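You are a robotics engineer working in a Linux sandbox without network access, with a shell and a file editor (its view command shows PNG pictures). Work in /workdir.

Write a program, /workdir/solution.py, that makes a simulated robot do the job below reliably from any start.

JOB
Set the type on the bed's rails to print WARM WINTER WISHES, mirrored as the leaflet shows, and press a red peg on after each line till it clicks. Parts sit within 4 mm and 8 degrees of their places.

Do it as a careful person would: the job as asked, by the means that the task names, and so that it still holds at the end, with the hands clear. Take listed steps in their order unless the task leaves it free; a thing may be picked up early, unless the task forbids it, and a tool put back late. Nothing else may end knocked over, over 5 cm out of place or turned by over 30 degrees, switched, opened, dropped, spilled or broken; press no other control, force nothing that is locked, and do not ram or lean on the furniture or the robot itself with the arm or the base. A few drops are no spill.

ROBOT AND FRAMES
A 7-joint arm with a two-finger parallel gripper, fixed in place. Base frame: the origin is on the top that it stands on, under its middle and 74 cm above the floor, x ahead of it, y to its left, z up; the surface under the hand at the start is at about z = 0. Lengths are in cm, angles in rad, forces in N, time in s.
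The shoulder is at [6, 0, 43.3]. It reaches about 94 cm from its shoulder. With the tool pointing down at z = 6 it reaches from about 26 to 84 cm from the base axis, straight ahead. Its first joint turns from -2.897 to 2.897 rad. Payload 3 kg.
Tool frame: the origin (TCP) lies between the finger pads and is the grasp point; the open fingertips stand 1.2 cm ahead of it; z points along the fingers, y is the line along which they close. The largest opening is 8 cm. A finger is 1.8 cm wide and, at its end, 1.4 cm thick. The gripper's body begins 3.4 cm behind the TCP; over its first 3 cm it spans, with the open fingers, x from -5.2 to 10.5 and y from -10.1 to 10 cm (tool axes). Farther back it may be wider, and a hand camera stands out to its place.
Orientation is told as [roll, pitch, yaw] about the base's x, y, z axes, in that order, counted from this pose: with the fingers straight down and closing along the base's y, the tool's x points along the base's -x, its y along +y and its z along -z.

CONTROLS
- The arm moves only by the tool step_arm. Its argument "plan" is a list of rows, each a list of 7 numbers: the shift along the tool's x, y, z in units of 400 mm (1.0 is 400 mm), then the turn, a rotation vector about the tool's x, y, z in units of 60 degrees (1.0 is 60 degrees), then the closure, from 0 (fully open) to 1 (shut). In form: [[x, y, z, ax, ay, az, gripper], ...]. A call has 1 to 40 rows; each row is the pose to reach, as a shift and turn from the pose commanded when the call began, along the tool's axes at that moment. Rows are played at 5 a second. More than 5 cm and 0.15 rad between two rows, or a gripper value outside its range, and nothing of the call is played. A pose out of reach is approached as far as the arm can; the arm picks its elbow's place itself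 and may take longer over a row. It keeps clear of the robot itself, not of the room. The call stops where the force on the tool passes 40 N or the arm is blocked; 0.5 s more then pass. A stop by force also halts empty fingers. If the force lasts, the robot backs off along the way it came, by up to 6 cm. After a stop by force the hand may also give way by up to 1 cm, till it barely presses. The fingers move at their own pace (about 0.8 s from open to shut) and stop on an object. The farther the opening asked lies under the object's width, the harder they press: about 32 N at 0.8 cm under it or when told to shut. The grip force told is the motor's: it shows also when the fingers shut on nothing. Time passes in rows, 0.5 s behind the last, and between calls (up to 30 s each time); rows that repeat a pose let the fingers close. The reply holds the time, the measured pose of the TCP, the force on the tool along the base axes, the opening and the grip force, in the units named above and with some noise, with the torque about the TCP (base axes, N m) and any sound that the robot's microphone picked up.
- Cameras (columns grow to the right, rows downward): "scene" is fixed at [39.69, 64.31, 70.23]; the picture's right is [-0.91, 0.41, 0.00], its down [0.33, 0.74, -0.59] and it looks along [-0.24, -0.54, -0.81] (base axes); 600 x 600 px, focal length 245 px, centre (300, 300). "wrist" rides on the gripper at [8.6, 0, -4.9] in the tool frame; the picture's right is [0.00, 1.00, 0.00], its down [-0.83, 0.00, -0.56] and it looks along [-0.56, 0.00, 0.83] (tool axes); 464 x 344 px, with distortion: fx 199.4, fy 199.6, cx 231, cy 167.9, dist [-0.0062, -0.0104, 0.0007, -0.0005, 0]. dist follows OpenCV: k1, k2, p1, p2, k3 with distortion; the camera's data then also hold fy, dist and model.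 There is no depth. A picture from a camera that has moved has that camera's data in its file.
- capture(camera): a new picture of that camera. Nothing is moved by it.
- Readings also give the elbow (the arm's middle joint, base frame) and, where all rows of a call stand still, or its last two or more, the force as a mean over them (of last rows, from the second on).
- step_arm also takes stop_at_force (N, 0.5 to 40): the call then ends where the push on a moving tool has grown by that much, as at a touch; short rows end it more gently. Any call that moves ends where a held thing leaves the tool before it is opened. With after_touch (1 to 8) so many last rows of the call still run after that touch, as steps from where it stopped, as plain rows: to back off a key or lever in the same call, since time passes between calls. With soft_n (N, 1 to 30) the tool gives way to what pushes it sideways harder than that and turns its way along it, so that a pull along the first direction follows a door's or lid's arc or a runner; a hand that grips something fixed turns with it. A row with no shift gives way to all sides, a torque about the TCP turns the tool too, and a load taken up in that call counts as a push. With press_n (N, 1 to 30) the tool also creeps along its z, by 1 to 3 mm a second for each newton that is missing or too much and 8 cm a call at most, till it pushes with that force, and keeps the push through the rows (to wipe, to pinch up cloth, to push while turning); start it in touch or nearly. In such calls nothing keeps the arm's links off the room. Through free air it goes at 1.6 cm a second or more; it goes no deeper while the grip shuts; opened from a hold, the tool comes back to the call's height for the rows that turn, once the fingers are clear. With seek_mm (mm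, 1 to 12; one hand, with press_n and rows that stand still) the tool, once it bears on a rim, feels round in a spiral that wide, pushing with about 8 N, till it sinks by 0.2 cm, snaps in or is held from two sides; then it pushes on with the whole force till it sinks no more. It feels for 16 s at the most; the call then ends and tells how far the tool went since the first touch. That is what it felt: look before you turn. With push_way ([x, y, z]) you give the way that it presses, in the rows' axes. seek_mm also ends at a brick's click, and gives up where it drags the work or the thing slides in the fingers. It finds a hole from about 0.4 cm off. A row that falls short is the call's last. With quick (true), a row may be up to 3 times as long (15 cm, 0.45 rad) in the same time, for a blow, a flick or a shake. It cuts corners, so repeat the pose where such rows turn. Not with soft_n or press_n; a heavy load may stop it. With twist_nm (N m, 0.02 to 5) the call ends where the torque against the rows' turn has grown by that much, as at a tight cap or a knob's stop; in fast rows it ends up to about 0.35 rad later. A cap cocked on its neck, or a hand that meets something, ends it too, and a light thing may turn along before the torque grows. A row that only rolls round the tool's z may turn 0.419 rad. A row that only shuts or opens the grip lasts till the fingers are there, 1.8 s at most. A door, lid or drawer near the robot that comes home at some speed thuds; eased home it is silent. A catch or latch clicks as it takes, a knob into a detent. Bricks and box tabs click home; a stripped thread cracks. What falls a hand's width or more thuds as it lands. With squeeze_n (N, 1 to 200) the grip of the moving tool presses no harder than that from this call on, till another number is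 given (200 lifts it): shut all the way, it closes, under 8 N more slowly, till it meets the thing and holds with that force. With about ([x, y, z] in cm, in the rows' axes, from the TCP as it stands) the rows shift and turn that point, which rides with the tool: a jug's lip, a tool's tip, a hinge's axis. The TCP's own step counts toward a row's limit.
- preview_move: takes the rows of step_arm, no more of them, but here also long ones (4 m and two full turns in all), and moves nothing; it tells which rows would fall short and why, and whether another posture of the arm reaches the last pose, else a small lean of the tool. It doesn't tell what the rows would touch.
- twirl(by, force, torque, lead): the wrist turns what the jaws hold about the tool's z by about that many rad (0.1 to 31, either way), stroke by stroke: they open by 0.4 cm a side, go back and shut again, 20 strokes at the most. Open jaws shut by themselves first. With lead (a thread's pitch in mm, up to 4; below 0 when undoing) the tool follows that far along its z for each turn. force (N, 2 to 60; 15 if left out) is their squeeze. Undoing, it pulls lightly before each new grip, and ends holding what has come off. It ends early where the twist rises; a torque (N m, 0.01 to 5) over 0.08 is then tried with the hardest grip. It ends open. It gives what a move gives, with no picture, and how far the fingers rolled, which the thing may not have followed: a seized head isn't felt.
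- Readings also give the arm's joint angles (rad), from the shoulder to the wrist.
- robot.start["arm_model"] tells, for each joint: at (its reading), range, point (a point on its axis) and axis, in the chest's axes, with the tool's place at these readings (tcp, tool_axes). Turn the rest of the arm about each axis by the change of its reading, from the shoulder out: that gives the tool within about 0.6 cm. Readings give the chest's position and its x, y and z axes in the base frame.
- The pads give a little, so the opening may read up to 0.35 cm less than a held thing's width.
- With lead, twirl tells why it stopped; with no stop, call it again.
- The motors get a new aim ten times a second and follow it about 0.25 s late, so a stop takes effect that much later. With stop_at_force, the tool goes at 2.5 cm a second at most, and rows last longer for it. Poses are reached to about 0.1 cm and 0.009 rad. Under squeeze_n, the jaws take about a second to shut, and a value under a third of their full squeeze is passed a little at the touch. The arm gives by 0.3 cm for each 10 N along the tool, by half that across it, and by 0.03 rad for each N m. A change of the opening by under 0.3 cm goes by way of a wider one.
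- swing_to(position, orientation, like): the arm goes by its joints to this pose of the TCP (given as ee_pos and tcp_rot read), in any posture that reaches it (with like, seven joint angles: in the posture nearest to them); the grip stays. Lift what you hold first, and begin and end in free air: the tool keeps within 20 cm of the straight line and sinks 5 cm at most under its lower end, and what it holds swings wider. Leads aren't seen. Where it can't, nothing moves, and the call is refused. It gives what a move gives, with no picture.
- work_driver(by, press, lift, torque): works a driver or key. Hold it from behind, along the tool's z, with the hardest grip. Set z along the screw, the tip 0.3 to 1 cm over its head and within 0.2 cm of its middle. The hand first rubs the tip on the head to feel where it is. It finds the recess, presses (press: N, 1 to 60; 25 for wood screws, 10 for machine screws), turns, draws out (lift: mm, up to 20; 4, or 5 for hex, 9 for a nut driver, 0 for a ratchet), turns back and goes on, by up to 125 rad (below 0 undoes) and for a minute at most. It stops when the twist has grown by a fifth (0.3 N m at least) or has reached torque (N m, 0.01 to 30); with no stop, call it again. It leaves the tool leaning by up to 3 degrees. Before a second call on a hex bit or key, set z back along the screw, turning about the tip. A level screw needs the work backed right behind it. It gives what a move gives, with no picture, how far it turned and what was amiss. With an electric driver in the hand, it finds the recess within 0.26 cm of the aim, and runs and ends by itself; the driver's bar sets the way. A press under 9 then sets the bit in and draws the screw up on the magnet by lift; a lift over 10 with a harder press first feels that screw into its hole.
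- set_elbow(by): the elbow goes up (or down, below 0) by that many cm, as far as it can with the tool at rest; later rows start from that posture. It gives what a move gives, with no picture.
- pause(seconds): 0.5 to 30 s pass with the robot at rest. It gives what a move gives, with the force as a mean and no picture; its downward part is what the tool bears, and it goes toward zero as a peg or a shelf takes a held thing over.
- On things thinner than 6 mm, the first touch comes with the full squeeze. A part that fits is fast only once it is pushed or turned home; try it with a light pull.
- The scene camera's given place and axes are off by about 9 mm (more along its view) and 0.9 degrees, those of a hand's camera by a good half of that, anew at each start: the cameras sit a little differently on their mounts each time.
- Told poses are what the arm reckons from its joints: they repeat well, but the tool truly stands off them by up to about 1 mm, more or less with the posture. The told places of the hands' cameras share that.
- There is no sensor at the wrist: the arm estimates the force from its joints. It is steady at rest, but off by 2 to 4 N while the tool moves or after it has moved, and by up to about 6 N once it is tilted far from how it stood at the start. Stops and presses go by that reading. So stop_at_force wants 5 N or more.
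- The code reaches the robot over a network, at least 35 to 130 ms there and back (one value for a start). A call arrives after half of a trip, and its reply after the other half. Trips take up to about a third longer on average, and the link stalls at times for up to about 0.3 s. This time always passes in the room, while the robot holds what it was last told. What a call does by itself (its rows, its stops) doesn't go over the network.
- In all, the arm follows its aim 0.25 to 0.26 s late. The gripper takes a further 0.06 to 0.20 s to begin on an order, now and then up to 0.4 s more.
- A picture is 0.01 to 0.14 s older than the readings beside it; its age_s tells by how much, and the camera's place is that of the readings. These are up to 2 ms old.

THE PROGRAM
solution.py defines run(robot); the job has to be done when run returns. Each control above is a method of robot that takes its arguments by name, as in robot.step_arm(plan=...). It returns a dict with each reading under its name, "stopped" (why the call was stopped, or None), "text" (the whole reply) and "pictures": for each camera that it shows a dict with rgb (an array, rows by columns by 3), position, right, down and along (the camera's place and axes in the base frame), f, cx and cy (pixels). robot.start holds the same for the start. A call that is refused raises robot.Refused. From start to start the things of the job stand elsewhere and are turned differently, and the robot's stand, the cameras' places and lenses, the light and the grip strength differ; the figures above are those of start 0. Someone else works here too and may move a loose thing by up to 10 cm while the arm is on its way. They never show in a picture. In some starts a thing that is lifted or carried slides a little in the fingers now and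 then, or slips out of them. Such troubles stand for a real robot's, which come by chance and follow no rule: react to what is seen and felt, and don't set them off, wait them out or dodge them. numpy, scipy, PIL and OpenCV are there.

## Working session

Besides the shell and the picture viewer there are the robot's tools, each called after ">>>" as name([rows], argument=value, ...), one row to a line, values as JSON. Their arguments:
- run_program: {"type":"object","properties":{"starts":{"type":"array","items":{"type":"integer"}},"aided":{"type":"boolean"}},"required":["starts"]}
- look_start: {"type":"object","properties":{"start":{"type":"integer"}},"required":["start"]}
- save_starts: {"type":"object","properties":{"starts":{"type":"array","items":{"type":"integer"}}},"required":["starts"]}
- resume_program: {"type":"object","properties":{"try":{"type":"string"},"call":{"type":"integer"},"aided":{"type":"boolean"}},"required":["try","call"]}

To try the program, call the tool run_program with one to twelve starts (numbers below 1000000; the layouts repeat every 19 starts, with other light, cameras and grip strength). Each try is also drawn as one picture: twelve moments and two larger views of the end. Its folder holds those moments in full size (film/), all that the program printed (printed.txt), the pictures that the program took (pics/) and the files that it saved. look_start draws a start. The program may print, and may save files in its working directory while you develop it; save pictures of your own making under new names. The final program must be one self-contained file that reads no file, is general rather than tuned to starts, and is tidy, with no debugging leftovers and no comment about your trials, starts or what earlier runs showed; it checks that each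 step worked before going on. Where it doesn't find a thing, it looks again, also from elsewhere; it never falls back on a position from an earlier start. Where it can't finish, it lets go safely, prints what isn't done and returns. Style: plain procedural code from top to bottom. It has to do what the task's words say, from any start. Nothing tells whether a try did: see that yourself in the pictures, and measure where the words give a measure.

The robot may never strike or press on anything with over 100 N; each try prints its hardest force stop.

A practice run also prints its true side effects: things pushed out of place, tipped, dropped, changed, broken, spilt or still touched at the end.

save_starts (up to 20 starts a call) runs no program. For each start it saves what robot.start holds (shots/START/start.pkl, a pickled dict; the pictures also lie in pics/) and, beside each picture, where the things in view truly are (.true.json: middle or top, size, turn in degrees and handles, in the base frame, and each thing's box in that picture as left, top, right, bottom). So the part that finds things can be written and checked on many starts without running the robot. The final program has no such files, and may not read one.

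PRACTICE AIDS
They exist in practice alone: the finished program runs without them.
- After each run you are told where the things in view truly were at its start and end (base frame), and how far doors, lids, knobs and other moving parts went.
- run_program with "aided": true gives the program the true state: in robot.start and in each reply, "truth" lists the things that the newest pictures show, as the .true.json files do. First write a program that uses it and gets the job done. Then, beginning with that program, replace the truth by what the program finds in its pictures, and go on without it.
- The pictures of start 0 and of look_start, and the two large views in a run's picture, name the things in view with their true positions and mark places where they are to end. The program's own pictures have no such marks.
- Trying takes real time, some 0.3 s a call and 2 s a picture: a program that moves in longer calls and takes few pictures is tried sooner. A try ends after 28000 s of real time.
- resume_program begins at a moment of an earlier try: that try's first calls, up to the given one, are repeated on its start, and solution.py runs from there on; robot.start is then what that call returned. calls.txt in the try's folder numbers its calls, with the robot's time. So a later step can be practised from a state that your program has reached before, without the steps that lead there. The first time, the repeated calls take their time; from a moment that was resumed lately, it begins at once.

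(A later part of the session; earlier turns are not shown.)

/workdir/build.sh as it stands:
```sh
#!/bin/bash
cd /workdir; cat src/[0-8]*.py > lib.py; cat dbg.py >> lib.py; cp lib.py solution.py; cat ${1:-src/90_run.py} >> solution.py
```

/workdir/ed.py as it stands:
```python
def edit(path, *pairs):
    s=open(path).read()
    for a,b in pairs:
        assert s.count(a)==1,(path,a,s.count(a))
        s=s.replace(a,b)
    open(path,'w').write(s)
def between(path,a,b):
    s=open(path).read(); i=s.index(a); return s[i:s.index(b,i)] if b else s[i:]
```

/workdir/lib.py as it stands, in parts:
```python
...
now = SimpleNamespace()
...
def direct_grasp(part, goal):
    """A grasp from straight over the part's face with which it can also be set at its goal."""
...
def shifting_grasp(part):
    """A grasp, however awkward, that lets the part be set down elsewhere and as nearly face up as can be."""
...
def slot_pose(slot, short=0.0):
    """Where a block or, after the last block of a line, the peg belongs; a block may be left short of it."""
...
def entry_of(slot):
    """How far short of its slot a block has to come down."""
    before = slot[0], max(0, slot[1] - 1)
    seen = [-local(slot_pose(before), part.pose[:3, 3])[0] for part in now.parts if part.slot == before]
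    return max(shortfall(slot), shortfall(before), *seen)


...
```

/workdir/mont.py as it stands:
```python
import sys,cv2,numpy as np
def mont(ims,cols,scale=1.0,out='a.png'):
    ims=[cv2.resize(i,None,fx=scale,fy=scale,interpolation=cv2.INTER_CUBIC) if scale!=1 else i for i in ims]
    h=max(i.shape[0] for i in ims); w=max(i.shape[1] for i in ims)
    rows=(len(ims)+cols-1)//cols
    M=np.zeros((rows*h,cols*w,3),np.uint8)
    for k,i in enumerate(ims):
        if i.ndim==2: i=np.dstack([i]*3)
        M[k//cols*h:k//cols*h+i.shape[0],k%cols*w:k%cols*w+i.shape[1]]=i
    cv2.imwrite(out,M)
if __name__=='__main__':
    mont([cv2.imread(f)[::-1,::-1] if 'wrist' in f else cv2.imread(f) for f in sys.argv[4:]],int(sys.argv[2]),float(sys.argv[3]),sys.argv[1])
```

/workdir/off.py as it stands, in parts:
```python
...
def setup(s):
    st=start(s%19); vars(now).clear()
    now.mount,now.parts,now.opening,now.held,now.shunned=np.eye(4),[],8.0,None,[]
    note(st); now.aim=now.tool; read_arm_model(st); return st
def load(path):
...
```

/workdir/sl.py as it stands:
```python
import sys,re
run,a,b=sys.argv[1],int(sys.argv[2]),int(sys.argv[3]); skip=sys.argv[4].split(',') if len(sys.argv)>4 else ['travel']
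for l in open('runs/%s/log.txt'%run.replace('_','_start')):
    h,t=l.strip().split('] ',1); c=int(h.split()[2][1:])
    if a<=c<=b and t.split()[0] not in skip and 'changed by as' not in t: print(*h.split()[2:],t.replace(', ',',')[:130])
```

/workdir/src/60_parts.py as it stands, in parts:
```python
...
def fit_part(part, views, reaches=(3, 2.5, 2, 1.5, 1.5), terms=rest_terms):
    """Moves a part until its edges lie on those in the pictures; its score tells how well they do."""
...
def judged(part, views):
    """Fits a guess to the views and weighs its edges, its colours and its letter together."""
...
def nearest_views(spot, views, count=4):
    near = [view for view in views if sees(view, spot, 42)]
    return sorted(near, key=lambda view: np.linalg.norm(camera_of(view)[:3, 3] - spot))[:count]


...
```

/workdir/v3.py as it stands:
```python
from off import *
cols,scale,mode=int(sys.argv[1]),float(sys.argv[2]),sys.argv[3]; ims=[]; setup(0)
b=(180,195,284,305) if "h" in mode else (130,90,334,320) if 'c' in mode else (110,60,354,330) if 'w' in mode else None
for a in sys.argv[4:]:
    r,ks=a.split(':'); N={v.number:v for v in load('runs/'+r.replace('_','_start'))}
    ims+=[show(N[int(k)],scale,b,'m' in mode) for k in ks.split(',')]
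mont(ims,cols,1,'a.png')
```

View /workdir/a.png

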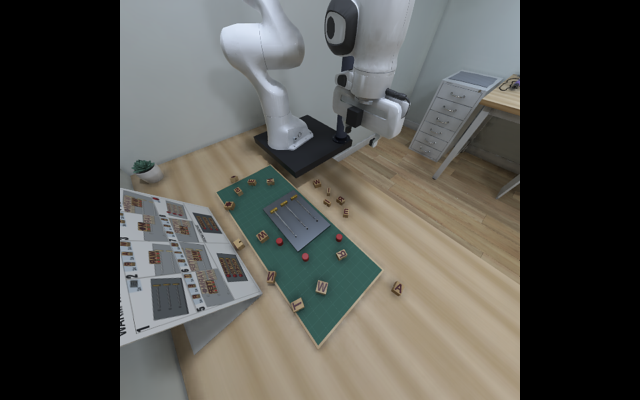

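```bash
cd /workdir && sed -i "/DBG('part', first/d" src/30_move.py && ./build.sh && python sl.py 019_52 440 510 travel,CHECK | grep -v "placed [^I]" | cut -c1-140; grep -h "placed I" runs/01[4-9]_*/log.txt | awk '{print int($7*10)/10}' | sort | uniq -c; grep -h "placed [^Io]" runs/01[4-9]_*/log.txt | awk '{print int($7*10)/10}' | sort | uniq -c
```

```text
c448 v99 placed I 0.39 0.6 [-0.0,0.04,-0.0] [-0.02,-0.0,-0.81] 0.0
c448 v99 placed I 0.94 0.97 [0.13,-0.0,-0.0] [0.01,-0.0,0.11] 0.0
c448 v99 placed I 0.99 0.97 [0.1,0.01,-0.0] [0.09,-0.02,-0.14] 0.0
c450 v100 again o o 2.16 0.85 True [0.0,0.01,-0.0] tilt 0.25
c453 v100 shut 2.08 2.16 0.06 0.11 [1.1,-1.0,3.1]
c458 v101 grip o 0.7 [-0.03,-0.05,-0.03] [0.15,-0.15,0.0] 2.08
c463 v101 down [0.07,0.01,0.02] [0.8,0.3,-0.9]
c468 v103 again o o 2.16 0.73 True [-0.03,-0.11,0.0] tilt 0.11
c471 v103 shut 2.12 2.16 0.18 0.31 [1.0,0.0,0.2]
c474 v104 grip o 0.72 [0.1,-0.07,-0.07] [0.07,0.29,-0.0] 2.12
c479 v104 down [0.03,-0.0,1.01] [0.9,0.1,0.4]
c480 v104 STOP step_arm stopped in row 2: it sank and bears again,or is held from two sides;  | HEARD snap
c480 v104 sought [0.05,-0.0,-0.05] [0.4,0.1,0.8]
c485 v106 again o o 2.16 0.82 True [0.03,0.01,-0.0] tilt 0.18
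c488 v106 shut 2.08 2.16 0.19 0.4 [0.5,0.3,0.4]
c491 v107 grip o 0.65 [-0.01,-0.03,0.04] [0.07,-0.04,0.0] 2.08
c496 v107 down [-0.03,0.03,1.08] [0.6,1.3,0.8]
c497 v107 STOP step_arm stopped in row 2: it sank and bears again,or is held from two sides;  | HEARD snap
c497 v107 sought [0.07,0.02,-0.09] [-0.1,0.9,1.3]
c507 v111 placed I 0.36 0.56 [0.01,0.04,-0.0] [-0.01,-0.0,-0.28] 0.0
c507 v111 placed I 0.98 0.97 [0.13,-0.02,-0.0] [0.01,0.0,-0.6] 0.0
c507 v111 placed I 1.01 0.97 [0.12,-0.0,-0.0] [-0.01,-0.02,-0.44] 0.0
      3 0
      1 0.2
      3 0.3
      1 0.4
      4 0.7
     19 0.8
     37 0.9
     26 1
      8 1.1
      1 0.1
      1 0.2
      2 0.4
      4 0.5
      8 0.6
     27 0.7
    117 0.8
    268 0.9
    212 1
     71 1.1
      2 1.2
```

```bash
cd /workdir && grep -n "^def " src/40_cam.py src/50_edges.py src/55_bed.py src/60_parts.py; python - <<'E'
from ed import *
print(between('src/60_parts.py','def judged(','\n\n\ndef '))
print(between('src/60_parts.py','def fit_part(','\n\n\ndef '))
print(between('src/60_parts.py','def nearest_views(','\n\n\ndef '))
E
```

```text
src/40_cam.py:5:def make_view(picture, on_hand):
src/40_cam.py:16:def snap(camera="wrist"):
src/40_cam.py:22:def camera_of(view):
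src/40_cam.py:26:def project(view, points, camera=None):
src/40_cam.py:37:def rays(view, pixels):
src/40_cam.py:42:def sample(image, pixels):
src/40_cam.py:50:def greenness(view):
src/40_cam.py:55:def find_mat(views):
src/40_cam.py:75:def view_poses(target, distances, headings, slants):
src/40_cam.py:86:def go_to_best(tools, costs, opening=None):
src/40_cam.py:98:def look_at(target, distance, slant, heading=None):
src/50_edges.py:5:def tones(view):
src/50_edges.py:12:def open_view(view, margin=5):
src/50_edges.py:31:def edge_points(segments, spacing, inset=0.0):
src/50_edges.py:44:def outline(middle, size, height):
src/50_edges.py:51:def hidden(eye, points, solids):
src/50_edges.py:62:def seek_edges(view, image, points, directions, reach, signed=False, margin=5):
src/50_edges.py:86:def edge_misses(view, points, found, camera=None):
src/55_bed.py:5:def tint(view, mix):
src/55_bed.py:9:def bed_edges(view, bed, reach, with_mat):
src/55_bed.py:33:def calibrate(views):
src/55_bed.py:53:def find_leaflet(views):
src/60_parts.py:5:def new_part(kind, frame, width=None):
src/60_parts.py:10:def corners_of(part):
src/60_parts.py:17:def ground(points):
src/60_parts.py:29:def learn_wood(views):
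src/60_parts.py:37:def hue(view, mix):
src/60_parts.py:45:def sees(view, points, within=100):
src/60_parts.py:51:def part_edges(kind, width):
src/60_parts.py:93:def facing_edges(part, eyes):
src/60_parts.py:108:def other_solids(part):
src/60_parts.py:115:def edges_seen(view, part, reach, solids):
src/60_parts.py:134:def mixed(view, mix):
src/60_parts.py:140:def rest_terms(part):
src/60_parts.py:157:def fit_part(part, views, reaches=(3, 2.5, 2, 1.5, 1.5), terms=rest_terms):
src/60_parts.py:184:def glyph_picture(letter):
src/60_parts.py:191:def ink_on(face, points, views):
src/60_parts.py:204:def ink_match(part, views):
src/60_parts.py:217:def glyph_bank():
src/60_parts.py:226:def letter_guesses(faces, views, count):
src/60_parts.py:245:def distinct(guesses, count):
src/60_parts.py:255:def slopes_of(view, blur):
src/60_parts.py:264:def edge_answers(view, part, frames, shifts):
src/60_parts.py:282:def shape_guesses(planes, views, parts, count):
src/60_parts.py:296:def weighted_mean(pairs):
src/60_parts.py:300:def block_colours(part, views):
src/60_parts.py:319:def peg_colours(part, views):
src/60_parts.py:334:def find_hole(part, views):
src/60_parts.py:351:def floats(part):
src/60_parts.py:357:def judged(part, views):
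src/60_parts.py:370:def belief_in(part):
src/60_parts.py:376:def nearest_views(spot, views, count=4):
src/60_parts.py:381:def resting_planes(spot):
src/60_parts.py:395:def behind_spot(plane, spot, view, height):
src/60_parts.py:401:def clashes(part):
src/60_parts.py:407:def identify(spot, views, hints=()):
src/60_parts.py:438:def lively_spots(views, middle, reach):
src/60_parts.py:467:def find_parts(views, middle, reach, also=()):
def judged(part, views):
    """Fits a guess to the views and weighs its edges, its colours and its letter together."""
    fit_part(part, views)
    if part.kind == PEG:
        part.read = find_hole(part, views)
        part.worth = np.sqrt(part.score) * peg_colours(part, views)
    else:
        part.read = ink_match(part, views) if part.kind in GLYPHS else 0.0
        part.worth = part.score * block_colours(part, views) * (part.read + 0.3 if part.kind in GLYPHS else 1.0)
    part.worth *= 0.7 if floats(part) else 1.0
    return part
def fit_part(part, views, reaches=(3, 2.5, 2, 1.5, 1.5), terms=rest_terms):
    """Moves a part until its edges lie on those in the pictures; its score tells how well they do."""
    solids = other_solids(part)
    for count, reach in enumerate(reaches):
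        middle, slopes, misses, weights, sizes = part.pose[:3, 3], [], [], [], []
        for view in views:
            spots, places, normals, weight, sorts = edges_seen(view, part, reach, solids)
            pixels = project(view, spots + 0.01 * np.eye(4, 3)[:, None])
            slope = ((pixels[:3] - pixels[3]) * normals).sum(2).T / 0.01
            slopes.append(np.c_[slope, np.cross(spots - middle, slope)])
            misses.append(((places - pixels[3]) * normals).sum(1))
            weights.append(weight)
            sizes.append(np.full(len(spots), 1 / np.sum((camera_of(view)[:3, 3] - middle) ** 2)))
        slopes, misses, weights, sizes = (np.concatenate(column) for column in (slopes, misses, weights, sizes))
        rows, wanted = terms(part) if count or len(reaches) < 3 else (np.eye(6)[2:5] * 5, np.zeros(3))
        step = np.zeros(6)
        for _ in range(4):
            robust = weights / (1 + ((misses - slopes @ step) / (0.3 * reach)) ** 2) ** 2
            step = np.linalg.solve(slopes.T @ (slopes * robust[:, None]) + rows.T @ rows + 10 * np.eye(6),
                                   slopes.T @ (robust * misses) + rows.T @ wanted)
        part.pose = pose(middle + step[:3], turn(*step[3:]) @ part.pose[:3, :3])
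    support = weights / (1 + ((misses - slopes @ step) / 0.7) ** 4)
    part.score, part.evidence = (support * sizes).sum() / (sizes.sum() + 3 / 400), (support - 0.3).sum()
    return part


@lru_cache(None)
def glyph_picture(letter):
    """The letter's ink, a pixel to the half millimetre with its middle at 40, as blurred as the camera sees it."""
    picture = np.zeros((81, 81), np.uint8)
    cv2.fillPoly(picture, [np.int32((np.array(polygon) * 2 + 40) * 16) for polygon in GLYPHS[letter]], 255, shift=4)
    return cv2.GaussianBlur(picture.astype(np.float32) / 255, (0, 0), 2.0)
def nearest_views(spot, views, count=4):
    near = [view for view in views if sees(view, spot, 42)]
    return sorted(near, key=lambda view: np.linalg.norm(camera_of(view)[:3, 3] - spot))[:count]
```

>>> run_program(starts=[32,53,35,22,24,27,26,28,30,50])

```text
start 32: the program ran to its end; ended at 865 s after 572 calls; force stops 0; side effects: none; picture: runs/021_start32/film.png
truly, at the start (base frame, cm): letter w block middle [13.0, 74.0, 1.2], turned 117.0 degrees; letter a block middle [46.6, 47.6, 1.1], turned 20.0 degrees; letter r block middle [30.6, 75.3, 2.1], turned -35.0 degrees; letter m block middle [37.5, 17.2, 2.1], turned 74.0 degrees; snowflake block middle [37.8, 9.6, 2.1], turned -165.0 degrees; letter w block middle [37.4, 47.2, 2.1], turned 46.0 degrees; letter i block middle [32.9, 3.0, 1.2], turned 159.0 degrees; letter n block middle [39.5, 59.9, 2.1], turned -92.0 degrees; letter t block middle [8.1, 34.9, 1.2], turned 113.0 degrees; letter e block middle [22.5, 13.7, 2.1], turned 94.0 degrees; letter r block middle [8.2, 47.4, 1.2], turned -176.0 degrees; letter w block middle [22.0, 5.6, 1.2], turned 155.0 degrees; letter i block middle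 [44.2, 56.5, 1.2], turned -164.0 degrees; letter s block middle [23.1, 22.1, 2.1], turned 102.0 degrees; letter h block middle [29.9, 9.8, 2.1], turned 65.0 degrees; letter e block middle [12.6, 60.1, 1.2], turned 74.0 degrees
truly, at the end (base frame, cm): letter w block middle [24.5, 37.9, 3.2], turned -90.0 degrees; letter a block middle [29.3, 40.7, 3.2], turned -90.0 degrees; letter r block middle [24.5, 48.3, 3.2], turned -90.0 degrees; letter m block middle [29.3, 45.2, 3.2], turned -90.0 degrees; snowflake block middle [29.3, 47.8, 3.2], turned 90.0 degrees; letter w block middle [29.3, 38.1, 3.2], turned -90.0 degrees; letter i block middle [24.5, 40.1, 3.2], turned -90.0 degrees; letter n block middle [24.5, 41.8, 3.2], turned 90.0 degrees; letter t block middle [24.5, 44.0, 3.2], turned -90.0 degrees; letter e block middle [19.7, 45.9, 3.2], turned -90.0 degrees; letter r block middle [29.3, 42.9, 3.2], turned -90.0 degrees; letter w block middle [19.7, 38.0, 3.2], turned -90.0 degrees; letter i block middle [19.7, 40.1, 3.2], turned 90.0 degrees; letter s block middle [19.7, 48.0, 3.2], turned -90.0 degrees; letter h block middle [19.7, 44.0, 3.2], turned -90.0 degrees; letter e block middle [24.5, 46.2, 3.2], turned -90.0 degrees

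start 53: the program ran to its end; ended at 661 s after 468 calls; force stops 0; side effects: none; picture: runs/021_start53/film.png
truly, at the start (base frame, cm): letter w block middle [72.7, -13.4, 1.6], turned -95.0 degrees; letter a block middle [79.9, -23.1, 1.2], turned -107.0 degrees; letter r block middle [71.6, -20.0, 2.1], turned -118.0 degrees; letter m block middle [14.0, -22.3, 2.1], turned 21.0 degrees; snowflake block middle [20.8, -28.1, 2.1], turned -141.0 degrees; letter w block middle [5.0, -14.4, 1.2], turned 40.0 degrees; letter i block middle [10.5, -39.9, 2.1], turned 39.0 degrees; letter n block middle [65.7, -41.9, 2.1], turned -45.0 degrees; letter t block middle [66.3, -16.8, 2.1], turned -170.0 degrees; letter e block middle [38.5, -13.4, 1.2], turned -78.0 degrees; letter r block middle [80.5, -17.9, 1.2], turned -11.0 degrees; letter w block middle [45.8, -43.7, 1.8], turned 10.0 degrees; letter i block middle [81.2, -38.1, 1.2], turned 30.0 degrees; letter s block middle [5.7, -35.8, 1.2], turned 169.0 degrees; letter h block middle [46.1, -6.6, 1.2], turned 67.0 degrees; letter e block middle [65.4, -36.1, 2.1], turned -5.0 degrees
truly, at the end (base frame, cm): letter w block middle [38.2, -29.3, 3.2], turned -180.0 degrees; letter a block middle [40.8, -29.3, 3.2], turned -180.0 degrees; letter r block middle [43.0, -29.3, 3.2], turned 180.0 degrees; letter m block middle [45.2, -29.3, 3.2], turned 180.0 degrees; snowflake block middle [47.8, -29.3, 3.2], turned -180.0 degrees; letter w block middle [37.9, -24.5, 3.2], turned -180.0 degrees; letter i block middle [40.1, -24.5, 3.2], turned 0.0 degrees; letter n block middle [41.8, -24.5, 3.2], turned -180.0 degrees; letter t block middle [44.0, -24.5, 3.2], turned -180.0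 degrees; letter e block middle [46.0, -19.7, 3.2], turned -180.0 degrees; letter r block middle [48.2, -24.5, 3.2], turned -180.0 degrees; letter w block middle [38.0, -19.7, 3.2], turned -180.0 degrees; letter i block middle [40.2, -19.7, 3.2], turned 0.0 degrees; letter s block middle [48.1, -19.7, 3.2], turned -180.0 degrees; letter h block middle [44.0, -19.7, 3.2], turned -180.0 degrees; letter e block middle [46.1, -24.5, 3.2], turned -180.0 degrees

start 35: the program ran to its end; ended at 821 s after 567 calls; force stops 0; side effects: none; picture: runs/021_start35/film.png
truly, at the start (base frame, cm): letter w block middle [24.7, 63.6, 2.1], turned -93.0 degrees; letter a block middle [5.2, 64.8, 1.2], turned -88.0 degrees; letter r block middle [23.3, 76.1, 1.2], turned 44.0 degrees; letter m block middle [45.9, 13.5, 1.2], turned 2.0 degrees; snowflake block middle [13.3, 49.5, 1.2], turned -99.0 degrees; letter w block middle [43.9, 41.2, 1.8], turned 167.0 degrees; letter i block middle [18.2, 2.0, 1.2], turned 71.0 degrees; letter n block middle [29.0, 59.0, 2.1], turned 85.0 degrees; letter t block middle [18.7, 75.1, 1.2], turned 62.0 degrees; letter e block middle [38.5, 25.0, 2.1], turned -81.0 degrees; letter r block middle [39.1, 60.6, 2.1], turned -23.0 degrees; letter w block middle [44.6, 2.9, 1.2], turned 126.0 degrees; letter i block middle [4.7, 36.3, 1.2], turned -175.0 degrees; letter s block middle [11.9, 35.7, 1.2], turned -108.0 degrees; letter h block middle [44.5, 34.7, 1.6], turned -86.0 degrees; letter e block middle [20.2, 63.3, 2.1], turned -147.0 degrees
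truly, at the end (base frame, cm): letter w block middle [24.5, 33.0, 3.2], turned -90.0 degrees; letter a block middle [29.3, 35.8, 3.2], turned -90.0 degrees; letter r block middle [24.5, 43.3, 3.2], turned -90.0 degrees; letter m block middle [29.3, 40.2, 3.2], turned -90.0 degrees; snowflake block middle [29.3, 42.8, 3.2], turned -90.0 degrees; letter w block middle [19.7, 33.1, 3.2], turned -90.0 degrees; letter i block middle [18.2, 2.0, 1.2], turned 71.0 degrees; letter n block middle [24.5, 36.9, 3.2], turned 90.0 degrees; letter t block middle [24.5, 39.1, 3.2], turned -90.0 degrees; letter e block middle [24.5, 41.3, 3.2], turned -90.0 degrees; letter r block middle [29.3, 37.9, 3.2], turned -90.0 degrees; letter w block middle [29.3, 33.1, 3.2], turned -90.0 degrees; letter i block middle [24.5, 35.2, 3.2], turned -90.0 degrees; letter s block middle [11.9, 35.7, 1.2], turned -108.0 degrees; letter h block middle [44.5, 34.7, 1.6], turned -86.0 degrees; letter e block middle [20.2, 63.3, 2.1], turned -147.0 degrees
Not done: line 3, place 2 (I).
Not done: line 3, place 3 (S).
Not done: line 3, place 4 (H).
Not done: line 3, place 5 (E).
Not done: line 3, place 6 (S).
Not done: line 1, place 6 (o).
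Not done: line 2, place 7 (o).
Not done: line 3, place 7 (o).

start 22: the program ran to its end; ended at 799 s after 539 calls; force stops 0; side effects: none; picture: runs/021_start22/film.png
truly, at the start (base frame, cm): letter w block middle [13.0, 57.3, 1.2], turned 180.0 degrees; letter a block middle [10.5, 50.1, 1.2], turned 84.0 degrees; letter r block middle [40.1, 65.1, 2.1], turned -162.0 degrees; letter m block middle [23.3, 13.0, 2.1], turned -115.0 degrees; snowflake block middle [45.1, 15.4, 1.4], turned -158.0 degrees; letter w block middle [40.3, 39.2, 2.1], turned 94.0 degrees; letter i block middle [44.2, 9.3, 1.7], turned 72.0 degrees; letter n block middle [36.1, 44.4, 2.1], turned 11.0 degrees; letter t block middle [24.8, 74.0, 1.6], turned 179.0 degrees; letter e block middle [33.3, 5.0, 2.1], turned 106.0 degrees; letter r block middle [18.9, 61.1, 2.1], turned -77.0 degrees; letter w block middle [41.6, 21.3, 2.1], turned 144.0 degrees; letter i block middle [38.1, 75.6, 1.2], turned -99.0 degrees; letter s block middle [9.4, 28.3, 1.2], turned 85.0 degrees; letter h block middle [26.4, -0.1, 1.2], turned -39.0 degrees; letter e block middle [29.3, 75.6, 1.2], turned 177.0 degrees
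truly, at the end (base frame, cm): letter w block middle [29.3, 33.1, 3.2], turned -90.0 degrees; letter a block middle [29.3, 35.7, 3.2], turned -90.0 degrees; letter r block middle [24.5, 43.3, 3.2], turned -90.0 degrees; letter m block middle [29.3, 40.2, 3.2], turned -90.0 degrees; snowflake block middle [29.3, 42.7, 3.2], turned -90.0 degrees; letter w block middle [19.7, 33.0, 3.2], turned -90.0 degrees; letter i block middle [24.5, 35.1, 3.2], turned -90.0 degrees; letter n block middle [24.5, 36.8, 3.2], turned 90.0 degrees; letter t block middle [24.5, 39.0, 3.2], turned -90.0 degrees; letter e block middle [24.5, 41.2, 3.2], turned -90.0 degrees; letter r block middle [29.3, 37.9, 3.2], turned -90.0 degrees; letter w block middle [24.5, 32.9, 3.2], turned -90.0 degrees; letter i block middle [19.7, 35.2, 3.2], turned 90.0 degrees; letter s block middle [19.6, 43.0, 3.2], turned -90.0 degrees; letter h block middle [19.6, 39.1, 3.2], turned -90.0 degrees; letter e block middle [19.6, 41.0, 3.2], turned -90.0 degrees

start 24: the program ran to its end; ended at 807 s after 524 calls; force stops 0; side effects: none; picture: runs/021_start24/film.png
truly, at the start (base frame, cm): letter w block middle [66.5, 14.8, 2.1], turned 130.0 degrees; letter a block middle [45.2, 28.7, 1.1], turned 130.0 degrees; letter r block middle [35.1, 19.7, 1.2], turned -39.0 degrees; letter m block middle [32.0, -12.4, 2.1], turned 161.0 degrees; snowflake block middle [29.9, -36.3, 1.2], turned -38.0 degrees; letter w block middle [15.6, -18.1, 1.7], turned 120.0 degrees; letter i block middle [17.9, -22.5, 0.7], turned 35.0 degrees; letter n block middle [62.2, 23.3, 2.1], turned 26.0 degrees; letter t block middle [28.6, 23.4, 1.2], turned -80.0 degrees; letter e block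 middle [29.9, -17.6, 2.1], turned -29.0 degrees; letter r block middle [63.1, 7.0, 2.1], turned 4.0 degrees; letter w block middle [28.6, -26.0, 2.1], turned -83.0 degrees; letter i block middle [59.9, 40.4, 1.2], turned -112.0 degrees; letter s block middle [21.1, -15.7, 2.1], turned -26.0 degrees; letter h block middle [45.1, -3.8, 2.1], turned -56.0 degrees; letter e block middle [54.9, -5.2, 2.1], turned -79.0 degrees
truly, at the end (base frame, cm): letter w block middle [37.1, 2.5, 3.2], turned -135.0 degrees; letter a block middle [42.5, 1.0, 3.2], turned -135.0 degrees; letter r block middle [44.4, 9.7, 3.2], turned -135.0 degrees; letter m block middle [45.6, 4.1, 3.2], turned -135.0 degrees; snowflake block middle [47.4, 5.9, 3.2], turned -135.0 degrees; letter w block middle [33.8, 5.9, 3.2], turned -135.0 degrees; letter i block middle [35.3, 7.4, 3.2], turned 45.0 degrees; letter n block middle [39.9, 5.1, 3.2], turned 45.0 degrees; letter t block middle [41.4, 6.7, 3.2], turned -135.0 degrees; letter e block middle [43.0, 8.2, 3.2], turned -135.0 degrees; letter r block middle [44.1, 2.5, 3.2], turned -135.0 degrees; letter w block middle [40.6, -0.9, 3.2], turned -135.0 degrees; letter i block middle [38.7, 4.0, 3.2], turned -135.0 degrees; letter s block middle [36.5, 8.6, 3.2], turned -135.0 degrees; letter h block middle [38.0, 10.1, 3.2], turned -135.0 degrees; letter e block middle [39.4, 11.5, 3.2], turned -135.0 degrees

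start 27: the program ran to its end; ended at 830 s after 553 calls; force stops 0; side effects: none; picture: runs/021_start27/film.png
truly, at the start (base frame, cm): letter w block middle [28.2, 71.5, 2.1], turned 151.0 degrees; letter a block middle [24.7, 65.4, 2.1], turned -11.0 degrees; letter r block middle [39.5, 76.0, 2.1], turned -54.0 degrees; letter m block middle [43.5, 21.6, 1.8], turned 81.0 degrees; snowflake block middle [36.9, 7.6, 1.6], turned 24.0 degrees; letter w block middle [41.7, 12.1, 2.1], turned 171.0 degrees; letter i block middle [27.6, 23.5, 2.1], turned 124.0 degrees; letter n block middle [17.2, 81.1, 1.2], turned -177.0 degrees; letter t block middle [13.0, 73.1, 1.2], turned 52.0 degrees; letter e block middle [37.6, 18.1, 2.1], turned 62.0 degrees; letter r block middle [45.6, 57.6, 1.1], turned -4.0 degrees; letter w block middle [41.5, 44.7, 2.1], turned -6.0 degrees; letter i block middle [42.6, 66.6, 2.1], turned -66.0 degrees; letter s block middle [27.5, 14.2, 2.1], turned -107.0 degrees; letter h block middle [18.9, 58.6, 2.1], turned -88.0 degrees; letter e block middle [1.6, 47.3, 1.2], turned -13.0 degrees
truly, at the end (base frame, cm): letter w block middle [19.7, 38.0, 3.2], turned -90.0 degrees; letter a block middle [29.4, 40.8, 3.2], turned -90.0 degrees; letter r block middle [29.4, 43.0, 3.2], turned -90.0 degrees; letter m block middle [29.4, 45.2, 3.2], turned -90.0 degrees; snowflake block middle [29.4, 47.8, 3.2], turned 90.0 degrees; letter w block middle [29.3, 38.1, 3.2], turned -90.0 degrees; letter i block middle [24.5, 40.1, 3.2], turned 90.0 degrees; letter n block middle [24.6, 41.8, 3.2], turned -90.0 degrees; letter t block middle [24.6, 44.0, 3.2], turned -90.0 degrees; letter e block middle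 [24.5, 46.1, 3.2], turned -90.0 degrees; letter r block middle [24.6, 48.2, 3.2], turned -90.0 degrees; letter w block middle [24.6, 37.9, 3.2], turned -90.0 degrees; letter i block middle [19.7, 40.2, 3.2], turned 90.0 degrees; letter s block middle [19.7, 48.1, 3.2], turned -90.0 degrees; letter h block middle [19.7, 44.1, 3.2], turned -90.0 degrees; letter e block middle [19.7, 46.1, 3.2], turned -90.0 degrees

start 26: the program ran to its end; ended at 817 s after 553 calls; force stops 0; side effects: none; picture: runs/021_start26/film.png
truly, at the start (base frame, cm): letter w block middle [1.6, 58.3, 1.2], turned 158.0 degrees; letter a block middle [42.2, 57.7, 2.1], turned -179.0 degrees; letter r block middle [16.1, 57.0, 2.1], turned 101.0 degrees; letter m block middle [43.7, 27.8, 1.8], turned 38.0 degrees; snowflake block middle [27.1, 3.1, 1.7], turned 162.0 degrees; letter w block middle [43.9, 35.8, 1.8], turned 14.0 degrees; letter i block middle [32.3, 23.8, 2.1], turned 92.0 degrees; letter n block middle [27.6, 68.5, 2.1], turned 148.0 degrees; letter t block middle [33.2, 58.9, 2.1], turned 0.0 degrees; letter e block middle [40.8, 7.5, 2.1], turned 106.0 degrees; letter r block middle [39.3, 76.5, 1.2], turned -82.0 degrees; letter w block middle [37.7, 16.5, 2.1], turned -25.0 degrees; letter i block middle [24.8, 52.8, 2.1], turned 112.0 degrees; letter s block middle [44.2, 13.8, 1.7], turned -132.0 degrees; letter h block middle [7.6, 34.6, 1.2], turned -24.0 degrees; letter e block middle [38.2, 47.9, 2.1], turned -10.0 degrees
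truly, at the end (base frame, cm): letter w block middle [29.3, 33.1, 3.2], turned -90.0 degrees; letter a block middle [29.3, 35.8, 3.2], turned -90.0 degrees; letter r block middle [29.3, 37.9, 3.2], turned -90.0 degrees; letter m block middle [29.3, 40.2, 3.2], turned -90.0 degrees; snowflake block middle [29.3, 42.7, 3.2], turned -90.0 degrees; letter w block middle [19.7, 33.0, 3.2], turned -90.0 degrees; letter i block middle [19.7, 35.2, 3.2], turned 90.0 degrees; letter n block middle [24.5, 36.8, 3.2], turned 90.0 degrees; letter t block middle [24.5, 39.0, 3.2], turned -90.0 degrees; letter e block middle [24.5, 41.1, 3.2], turned -90.0 degrees; letter r block middle [24.5, 43.2, 3.2], turned -90.0 degrees; letter w block middle [24.5, 33.0, 3.2], turned -90.0 degrees; letter i block middle [24.5, 35.1, 3.2], turned 90.0 degrees; letter s block middle [19.7, 43.1, 3.2], turned -90.0 degrees; letter h block middle [19.7, 39.0, 3.2], turned -90.0 degrees; letter e block middle [19.6, 41.0, 3.2], turned -90.0 degrees

start 28: the program ran to its end; ended at 676 s after 464 calls; force stops 0; side effects: none; picture: runs/021_start28/film.png
truly, at the start (base frame, cm): letter w block middle [50.2, 44.8, 1.2], turned 15.0 degrees; letter a block middle [70.5, 15.8, 2.1], turned -61.0 degrees; letter r block middle [66.9, 26.6, 2.1], turned -15.0 degrees; letter m block middle [21.5, -13.9, 2.1], turned 40.0 degrees; snowflake block middle [63.9, 8.3, 2.1], turned -139.0 degrees; letter w block middle [39.8, -19.5, 2.1], turned -84.0 degrees; letter i block middle [31.2, -8.7, 2.1], turned 154.0 degrees; letter n block middle [64.7, 43.5, 1.2], turned -96.0 degrees; letter t block middle [61.5, 39.2, 2.1], turned -135.0 degrees; letter e block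 middle [24.3, -18.8, 1.8], turned 114.0 degrees; letter r block middle [74.3, 22.8, 2.1], turned 34.0 degrees; letter w block middle [47.4, -10.2, 2.1], turned 4.0 degrees; letter i block middle [71.6, 27.5, 2.1], turned 39.0 degrees; letter s block middle [49.0, -2.9, 2.1], turned 157.0 degrees; letter h block middle [39.5, -10.8, 2.1], turned 105.0 degrees; letter e block middle [65.3, 32.8, 2.1], turned -93.0 degrees
truly, at the end (base frame, cm): letter w block middle [40.6, 6.0, 3.2], turned -135.0 degrees; letter a block middle [46.0, 4.5, 3.2], turned -135.0 degrees; letter r block middle [47.5, 6.0, 3.2], turned -135.0 degrees; letter m block middle [49.2, 7.6, 3.2], turned -135.0 degrees; snowflake block middle [51.0, 9.4, 3.2], turned -135.0 degrees; letter w block middle [37.3, 9.4, 3.2], turned -135.0 degrees; letter i block middle [38.8, 10.9, 3.2], turned -135.0 degrees; letter n block middle [43.4, 8.6, 3.2], turned -135.0 degrees; letter t block middle [44.9, 10.2, 3.2], turned -135.0 degrees; letter e block middle [43.0, 15.1, 3.2], turned -135.0 degrees; letter r block middle [47.9, 13.1, 3.2], turned -135.0 degrees; letter w block middle [44.1, 2.6, 3.2], turned -135.0 degrees; letter i block middle [42.2, 7.4, 3.2], turned 45.0 degrees; letter s block middle [40.0, 12.2, 3.2], turned -135.0 degrees; letter h block middle [41.5, 13.7, 3.2], turned -135.0 degrees; letter e block middle [46.5, 11.7, 3.2], turned -135.0 degrees

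start 30: the program ran to its end; ended at 783 s after 542 calls; force stops 0; side effects: none; picture: runs/021_start30/film.png
truly, at the start (base frame, cm): letter w block middle [25.0, 67.6, 2.1], turned 178.0 degrees; letter a block middle [35.6, 43.2, 2.1], turned -9.0 degrees; letter r block middle [12.7, 69.0, 1.1], turned -17.0 degrees; letter m block middle [37.2, 10.0, 2.1], turned -1.0 degrees; snowflake block middle [7.1, 33.9, 1.2], turned -33.0 degrees; letter w block middle [37.8, 2.3, 1.6], turned -119.0 degrees; letter i block middle [27.4, 1.2, 1.2], turned -28.0 degrees; letter n block middle [26.9, 61.5, 2.1], turned 108.0 degrees; letter t block middle [38.7, 54.6, 2.1], turned 120.0 degrees; letter e block middle [41.2, 18.0, 2.1], turned 40.0 degrees; letter r block middle [19.3, 72.4, 2.1], turned 96.0 degrees; letter w block middle [33.0, 1.7, 1.2], turned 177.0 degrees; letter i block middle [29.9, 68.9, 2.1], turned -172.0 degrees; letter s block middle [25.4, 9.5, 2.1], turned 96.0 degrees; letter h block middle [35.6, 34.7, 2.1], turned -37.0 degrees; letter e block middle [26.8, 75.8, 1.2], turned -25.0 degrees
truly, at the end (base frame, cm): letter w block middle [29.3, 33.1, 3.2], turned -90.0 degrees; letter a block middle [29.2, 35.7, 3.2], turned -90.0 degrees; letter r block middle [24.5, 43.3, 3.2], turned -90.0 degrees; letter m block middle [29.3, 40.2, 3.2], turned -90.0 degrees; snowflake block middle [29.3, 42.8, 3.2], turned -90.0 degrees; letter w block middle [19.7, 33.0, 3.2], turned -90.0 degrees; letter i block middle [19.6, 35.2, 3.2], turned 90.0 degrees; letter n block middle [24.5, 36.8, 3.2], turned -90.0 degrees; letter t block middle [24.5, 39.0, 3.2], turned -90.0 degrees; letter e block middle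 [24.5, 41.1, 3.2], turned -90.0 degrees; letter r block middle [29.3, 37.9, 3.2], turned -90.0 degrees; letter w block middle [24.4, 32.9, 3.2], turned -90.0 degrees; letter i block middle [24.5, 35.1, 3.2], turned -90.0 degrees; letter s block middle [19.7, 43.1, 3.2], turned -90.0 degrees; letter h block middle [19.6, 39.0, 3.2], turned -90.0 degrees; letter e block middle [19.6, 41.0, 3.2], turned -90.0 degrees

start 50: the program ran to its end; ended at 691 s after 500 calls; force stops 0; side effects: none; picture: runs/021_start50/film.png
truly, at the start (base frame, cm): letter w block middle [21.1, 67.7, 2.1], turned 132.0 degrees; letter a block middle [5.7, 46.5, 1.2], turned -175.0 degrees; letter r block middle [36.8, 55.3, 2.1], turned -81.0 degrees; letter m block middle [41.4, 38.5, 2.1], turned -51.0 degrees; snowflake block middle [38.3, 17.1, 2.1], turned 173.0 degrees; letter w block middle [32.1, 25.0, 2.1], turned -97.0 degrees; letter i block middle [13.5, 38.7, 1.6], turned -86.0 degrees; letter n block middle [16.3, 80.4, 1.0], turned 33.0 degrees; letter t block middle [25.2, 73.8, 2.1], turned 140.0 degrees; letter e block middle [23.1, 16.5, 2.1], turned -69.0 degrees; letter r block middle [42.8, 52.0, 2.1], turned -17.0 degrees; letter w block middle [31.9, 6.2, 1.2], turned -157.0 degrees; letter i block middle [5.9, 60.3, 1.2], turned 32.0 degrees; letter s block middle [43.9, 26.4, 1.8], turned 123.0 degrees; letter h block middle [36.2, 34.4, 2.1], turned -156.0 degrees; letter e block middle [41.0, 67.3, 2.1], turned 54.0 degrees
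truly, at the end (base frame, cm): letter w block middle [29.3, 38.1, 3.2], turned -90.0 degrees; letter a block middle [29.3, 40.8, 3.2], turned -90.0 degrees; letter r block middle [29.3, 43.0, 3.2], turned -90.0 degrees; letter m block middle [29.3, 45.2, 3.2], turned -90.0 degrees; snowflake block middle [29.3, 47.7, 3.2], turned -90.0 degrees; letter w block middle [24.5, 38.0, 3.2], turned -90.0 degrees; letter i block middle [19.7, 40.2, 3.2], turned -90.0 degrees; letter n block middle [24.5, 41.8, 3.2], turned 90.0 degrees; letter t block middle [24.5, 44.0, 3.2], turned -90.0 degrees; letter e block middle [19.7, 46.0, 3.2], turned -90.0 degrees; letter r block middle [24.5, 48.2, 3.2], turned -90.0 degrees; letter w block middle [19.7, 38.1, 3.2], turned -90.0 degrees; letter i block middle [24.5, 40.1, 3.2], turned -90.0 degrees; letter s block middle [19.7, 48.1, 3.2], turned -90.0 degrees; letter h block middle [19.6, 44.1, 3.2], turned -90.0 degrees; letter e block middle [24.5, 46.2, 3.2], turned -90.0 degrees
```

```bash
cd /workdir && export OMP_NUM_THREADS=1 OPENBLAS_NUM_THREADS=1 && python sm.py 021 2>&1 | grep -v "placed o\|\] mat\|again" | cut -c1-170; grep -c elbow runs/021_*/log.txt
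```

```text
== 021_start22 [1081 795 c537 v116] fills 29 aside 6 lost 0 seek 2 snap 3 scan 3 | 
   [65 35 c32 v17] scan ?AEEHIIMNRRSSTWWWooo 20 [[34.0, -9.0]]
   [261 185 c131 v37] scan ?EEHIINRSSTWWooo 20 []
   [293 213 c146 v41] grip ? 0.32 [-0.01, 0.02, 0.08] [-0.02, 0.05, 0.03] 2.94
   [302 219 c150 v42] grip ? 0.31 [0.04, 0.01, 0.04] [0.06, 0.46, -0.02] 2.94
   [591 433 c292 v68] scan EHIRSSWooo 20 []
== 021_start24 [1113 803 c522 v109] fills 27 aside 5 lost 0 seek 0 snap 3 scan 1 | 
   [86 38 c33 v17] scan *??EEHIMNRRSSTWWWooo 20 []
   [267 179 c101 v32] grip ? 0.48 [0.32, 0.03, 0.6] [0.06, -1.13, 0.02] 2.92
== 021_start26 [1126 813 c551 v117] fills 30 aside 5 lost 2 seek 2 snap 3 scan 5 | 
   [81 37 c33 v17] scan *AEEHIIMNRRSSTWWWooo 20 []
   [259 166 c110 v29] grip M 0.35 [-0.01, -0.01, 0.04] [-0.02, 0.07, -0.02] 2.97
   [629 444 c303 v64] grip W 0.41 [-0.03, 0.0, 0.08] [-0.02, -0.06, 0.02] 2.97
   [634 447 c304 v64] LOST W [-15.52, -16.22, 5.15]
   [641 453 c309 v66] scan EHISSWooo 20 []
   [694 491 c334 v72] scan EHISSooo 20 []
   [749 532 c363 v77] grip S 0.76 [-0.12, -0.01, 0.29] [0.06, 0.69, -0.06] 2.94
   [879 628 c431 v86] LOST S [-11.67, -8.85, 7.86]
   [887 634 c436 v88] scan ?ooo 20 []
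   [912 652 c447 v93] scan ?ooo 20 []
== 021_start27 [1136 826 c551 v116] fills 29 aside 6 lost 1 seek 1 snap 3 scan 2 | 
   [86 41 c33 v17] scan *?AEEHIIMNRSSTWWWooo 20 [[34.0, -9.0]]
   [145 89 c58 v21] LOST A [-21.94, 0.2, 6.93]
   [154 95 c63 v23] scan *?AEEHIIMNRSSTWWooo 20 []
   [351 240 c161 v42] grip * 0.81 [-0.13, 0.04, 0.38] [0.05, 0.08, -0.01] 2.9
   [391 277 c184 v45] grip W 0.82 [0.08, -0.03, 0.3] [-0.06, 0.56, -0.08] 2.9
   [669 471 c316 v71] grip ? 0.74 [0.16, 0.05, 0.62] [0.02, -2.48, -0.06] 2.93
== 021_start28 [942 673 c462 v94] fills 23 aside 2 lost 1 seek 1 snap 3 scan 2 | 
   [79 38 c33 v17] scan *AEEHIIMNRRSSTWWWooo 20 []
   [109 63 c43 v19] grip W 0.69 [0.06, 0.08, 0.39] [0.02, 0.74, 0.22] 2.9
   [328 225 c155 v37] STOP step_arm stopped in row 9: the held thing left the tool; the commanded pose is  | HEARD None
   [328 228 c155 v37] LOST W [-1.44, -3.96, 7.88]
   [336 237 c161 v39] scan EEHIINRSSTWWooo 20 []
== 021_start30 [1094 780 c540 v116] fills 30 aside 4 lost 2 seek 1 snap 3 scan 4 | 
   [81 37 c33 v17] scan *?AEEHIIMNRSSTWWWooo 20 [[34.0, -9.0]]
   [270 176 c123 v31] grip * 0.28 [-0.13, 0.01, 0.17] [-0.13, -0.1, 0.11] 2.94
   [271 176 c124 v31] STOP step_arm stopped in row 2: the held thing left the tool; the commanded pose is  | HEARD None
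   [271 177 c124 v31] LOST * [-8.45, 2.76, 7.75]
   [277 183 c129 v33] scan ??EEHIINSSTWWooo 20 []
   [296 201 c141 v39] scan ??EEHIINSSTWWooo 20 []
   [415 289 c202 v54] STOP step_arm stopped in row 1: the held thing left the tool; the commanded pose is  | HEARD None
   [417 292 c203 v54] LOST W [5.2, 0.05, 5.6]
   [428 299 c209 v56] scan EEHIINRSSTWWooo 20 []
   [946 678 c476 v104] placed I 0.3 0.46 [-0.04, 0.06, -0.0] [-0.02, 0.0, 0.44] 0.0
   [1093 780 c540 v116] placed S 0.98 0.93 [-0.03, 0.04, 0.21] [1.9, 10.1, -2.4] 0.0
== 021_start32 [1211 862 c570 v123] fills 31 aside 8 lost 0 seek 2 snap 3 scan 2 | 
   [90 43 c33 v17] scan *??EEHIIMNRRSTWWWooo 20 []
   [167 99 c64 v24] scan *??EEHIIMNRRSTWWooo 20 []
   [231 140 c93 v34] grip ? 0.71 [0.1, 0.02, -0.29] [-0.1, 0.21, 0.16] 2.97
   [1060 758 c508 v111] placed R 0.46 0.68 [-0.02, -0.06, -0.0] [0.15, -0.02, -0.45] 0.0
   [1060 758 c508 v111] placed R 0.38 0.59 [-0.03, -0.12, -0.0] [-0.04, -0.02, -0.02] 0.0
   [1211 862 c570 v123] placed I 0.35 0.45 [-0.02, 0.02, -0.0] [-0.04, 0.02, -0.02] 0.0
== 021_start35 [1063 817 c565 v140] fills 50 aside 5 lost 1 seek 0 snap 0 scan 7 | Not done: line 3, place 2 (I). Not done:
   [79 38 c33 v17] scan *??AEEIINRRSSWWWooo 19 [[4.0, 21.0]]
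   [108 66 c43 v19] grip W 0.67 [-0.12, 0.04, 0.34] [-0.01, 0.48, 0.04] 2.9
   [408 296 c196 v50] grip W 0.68 [-0.02, 0.03, 0.35] [0.11, 0.51, -0.06] 2.9
   [472 341 c230 v55] STOP step_arm stopped in row 9: the held thing left the tool; the commanded pose is  | HEARD None
   [472 343 c230 v55] LOST N [-16.85, -1.03, 5.89]
   [480 350 c235 v57] scan ?EEINRSSWooo 19 []
   [798 586 c403 v90] scan EHISSooo 20 []
   [858 638 c440 v105] scan EISSooo 19 [[4.0, 21.0]]
   [939 711 c487 v115] scan EHISSooo 20 []
   [986 744 c517 v130] scan EISSooo 19 [[4.0, 21.0]]
   [1063 817 c565 v140] scan EHISSooo 20 []
== 021_start50 [975 687 c498 v105] fills 27 aside 4 lost 0 seek 0 snap 3 scan 1 | 
   [62 35 c32 v17] scan *?AEEHIIMRRSSTWWWooo 20 [[34.0, -9.0]]
== 021_start53 [982 657 c466 v99] fills 24 aside 4 lost 0 seek 1 snap 3 scan 1 | 
   [83 38 c34 v17] scan *AEEHIIMNRRSSTWWWooo 20 []
   [318 205 c147 v38] grip W 0.68 [0.32, 0.03, 0.41] [0.21, -0.66, -0.09] 2.94
   [982 657 c466 v99] placed I 0.43 0.6 [0.0, 0.05, -0.0] [-0.01, -0.0, 0.12] 0.0
runs/021_start22/log.txt:0
runs/021_start24/log.txt:0
runs/021_start26/log.txt:0
runs/021_start27/log.txt:0
runs/021_start28/log.txt:0
runs/021_start30/log.txt:0
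runs/021_start32/log.txt:0
runs/021_start35/log.txt:0
runs/021_start50/log.txt:0
runs/021_start53/log.txt:0
```

```bash
cd /workdir && grep -n "CHECK ('fill', (2, 1)" runs/021_start35/log.txt | head -2; python sl.py 021_35 395 570 travel | cut -c1-130 | uniq -f2 | tail -50
```

```text
240:[715 513 c353 v80] CHECK ('fill', (2, 1), 'I')
245:[731 529 c361 v81] CHECK ('fill', (2, 1), 'I')
c396 v88 CHECK ('fill',(2,1),'I')
c403 v90 scan EHISSooo 20 []
c403 v90 CHECK ('fill',(2,1),'I')
c440 v105 scan EISSooo 19 [[4.0,21.0]]
c440 v105 CHECK ('fill',(2,1),'I')
c442 v106 again I I 1.31 1.15 0.97 [-0.03,0.01,0.0] tilt 0.04
c445 v106 CHECK ('fill',(2,1),'I')
c447 v107 again I I 1.31 1.15 0.97 [-0.02,0.01,-0.0] tilt 0.04
c450 v107 CHECK ('fill',(2,1),'I')
c452 v108 again I I 1.31 1.15 0.97 [-0.0,0.01,-0.0] tilt 0.05
c455 v108 CHECK ('fill',(2,1),'I')
c457 v109 again I I 1.31 1.14 0.97 [0.0,0.0,0.0] tilt 0.05
c460 v109 CHECK ('fill',(2,1),'I')
c462 v110 again I I 1.31 1.15 0.98 [0.02,-0.01,-0.0] tilt 0.04
c465 v110 CHECK ('fill',(2,1),'I')
c467 v111 again I I 1.31 1.14 0.98 [0.01,0.02,0.0] tilt 0.05
c470 v111 CHECK ('fill',(2,1),'I')
c472 v112 again I I 1.31 1.16 0.97 [-0.02,-0.0,-0.0] tilt 0.09
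c475 v112 CHECK ('fill',(2,1),'I')
c477 v113 again I I 1.31 1.13 0.97 [0.02,-0.03,0.0] tilt 0.04
c480 v113 CHECK ('fill',(2,1),'I')
c487 v115 scan EHISSooo 20 []
c487 v115 CHECK ('fill',(2,1),'I')
c517 v130 scan EISSooo 19 [[4.0,21.0]]
c517 v130 CHECK ('fill',(2,1),'I')
c520 v131 again I I 1.31 1.1 0.97 [-0.01,0.05,0.0] tilt 0.05
c523 v131 CHECK ('fill',(2,1),'I')
c525 v132 again I I 1.31 1.13 0.97 [-0.02,0.0,0.0] tilt 0.02
c528 v132 CHECK ('fill',(2,1),'I')
c530 v133 again I I 1.31 1.14 0.98 [0.01,-0.01,-0.0] tilt 0.06
c533 v133 CHECK ('fill',(2,1),'I')
c535 v134 again I I 1.31 1.13 0.97 [0.0,0.02,-0.0] tilt 0.05
c538 v134 CHECK ('fill',(2,1),'I')
c540 v135 again I I 1.31 1.13 0.97 [-0.0,-0.03,0.0] tilt 0.03
c543 v135 CHECK ('fill',(2,1),'I')
c545 v136 again I I 1.31 1.13 0.97 [-0.02,0.03,0.0] tilt 0.0
c548 v136 CHECK ('fill',(2,1),'I')
c550 v137 again I I 1.31 1.08 0.97 [0.02,0.0,-0.0] tilt 0.04
c553 v137 CHECK ('fill',(2,1),'I')
c555 v138 again I I 1.31 1.13 0.97 [-0.02,-0.01,-0.0] tilt 0.04
c558 v138 CHECK ('fill',(2,1),'I')
c565 v140 scan EHISSooo 20 []
c565 v140 CHECK ('fill',(2,1),'I')
```

```bash
cd /workdir && export OMP_NUM_THREADS=1 OPENBLAS_NUM_THREADS=1 && python sl.py 021_35 353 372 none | cut -c1-130; sed -n 354,366p runs/021_start35/calls.txt; cat > t37.py <<'E'
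from off import *
run='runs/021_start35'
setup(35)
st=pickle.load(open(run+'/state_361.pkl','rb')); vars(now).update(st)
p=[p for p in now.parts if p.kind=='I' and not p.slot][0]
print(p.pose, now.joints, now.tool, now.reply['text'])
g=direct_grasp(p,slot_pose((2,1),entry_of((2,1)))); print(g)
g=shifting_grasp(p); print(g)
E
python t37.py; python v3.py 2 1.2 w 021_35:81,106
```

```text
c353 v80 placed W 0.93 0.96 [-0.08,0.0,-0.0] [-0.21,0.09,0.08] 0.0
c353 v80 CHECK ('fill',(2,1),'I')
c353 v80 travel 2 -0.0 91
c358 v81 again I I 1.31 1.16 0.98 [-0.0,0.04,0.0] tilt 0.04
c358 v81 travel 2 0.0 14
c361 v81 CHECK ('fill',(2,1),'I')
c361 v81 travel 0 -0.17 9
c363 v82 again I I 1.31 1.16 0.98 [-0.02,0.01,0.0] tilt 0.04
c363 v82 travel 0 -0.28 9
c366 v82 CHECK ('fill',(2,1),'I')
c366 v82 travel 0 -0.15 9
c368 v83 again I I 1.31 1.12 0.97 [-0.0,-0.03,0.0] tilt 0.04
c368 v83 travel 2 0.0 14
c371 v83 CHECK ('fill',(2,1),'I')
c371 v83 travel 0 -0.16 9
354 517.0 s step_arm
355 519.8 s step_arm
356 522.4 s step_arm
357 524.2 s step_arm
358 524.3 s capture
359 525.5 s step_arm
360 527.6 s step_arm
361 529.2 s step_arm
362 530.4 s step_arm
363 530.5 s capture
364 531.7 s step_arm
365 533.8 s step_arm
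366 535.6 s step_arm
[[-0.324  0.946  0.001 18.192]
 [-0.946 -0.324  0.001  2.205]
 [ 0.001 -0.     1.     1.15 ]
 [ 0.     0.     0.     1.   ]] [ 0.154  0.543 -0.126  2.803  0.504  0.745 -0.202] [[-0.59   0.323 -0.74  18.98 ]
 [ 0.198  0.947  0.255  1.91 ]
 [ 0.783  0.004 -0.622  7.29 ]
 [ 0.     0.     0.     1.   ]] clock: 529.2
ee_pos: [18.98, 1.91, 7.29]
tcp_rot: [0.007, 0.899, -0.323]
force: [-0.5, -1.7, -1.0]
moment: [0.18, 0.43, -0.3]
gripper_width: 2.72
finger_force: 0.1
joint angles: [0.154, 0.543, -0.126, 2.803, 0.504, 0.745, -0.202]
elbow: [29.19, 2.49, 66.11]
joints allow a turn about the tool's z of: [0.698, -1.396]
chest position: [-0.01, 0.02, 43.3]
chest axes: [[1.0, 0.0, 0.0], [0.0, 1.0, 0.0], [0.0, 0.0, 1.0]]
None
namespace(tool=array([[-0.588,  0.324, -0.741, 18.975],
       [ 0.202,  0.946,  0.254,  1.937],
       [ 0.784, -0.001, -0.621,  1.806],
       [ 0.   ,  0.   ,  0.   ,  1.   ]]), grip=array([[ 0.   , -0.622,  0.783,  0.   ],
       [-1.   ,  0.   ,  0.   , -0.   ],
       [ 0.   , -0.783, -0.622,  1.056],
       [ 0.   ,  0.   ,  0.   ,  1.   ]]), width=np.float64(1.31), span=np.float64(1.3100000000000016), cover=np.float64(0.84), cost=np.float64(0.9899999999999984), due=0, total=np.float64(1.7449399967334829), opening=np.float64(2.7100000000000017), posture=array([-0.139,  0.556,  0.069,  2.809,  0.276,  0.677, -0.031]))
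```

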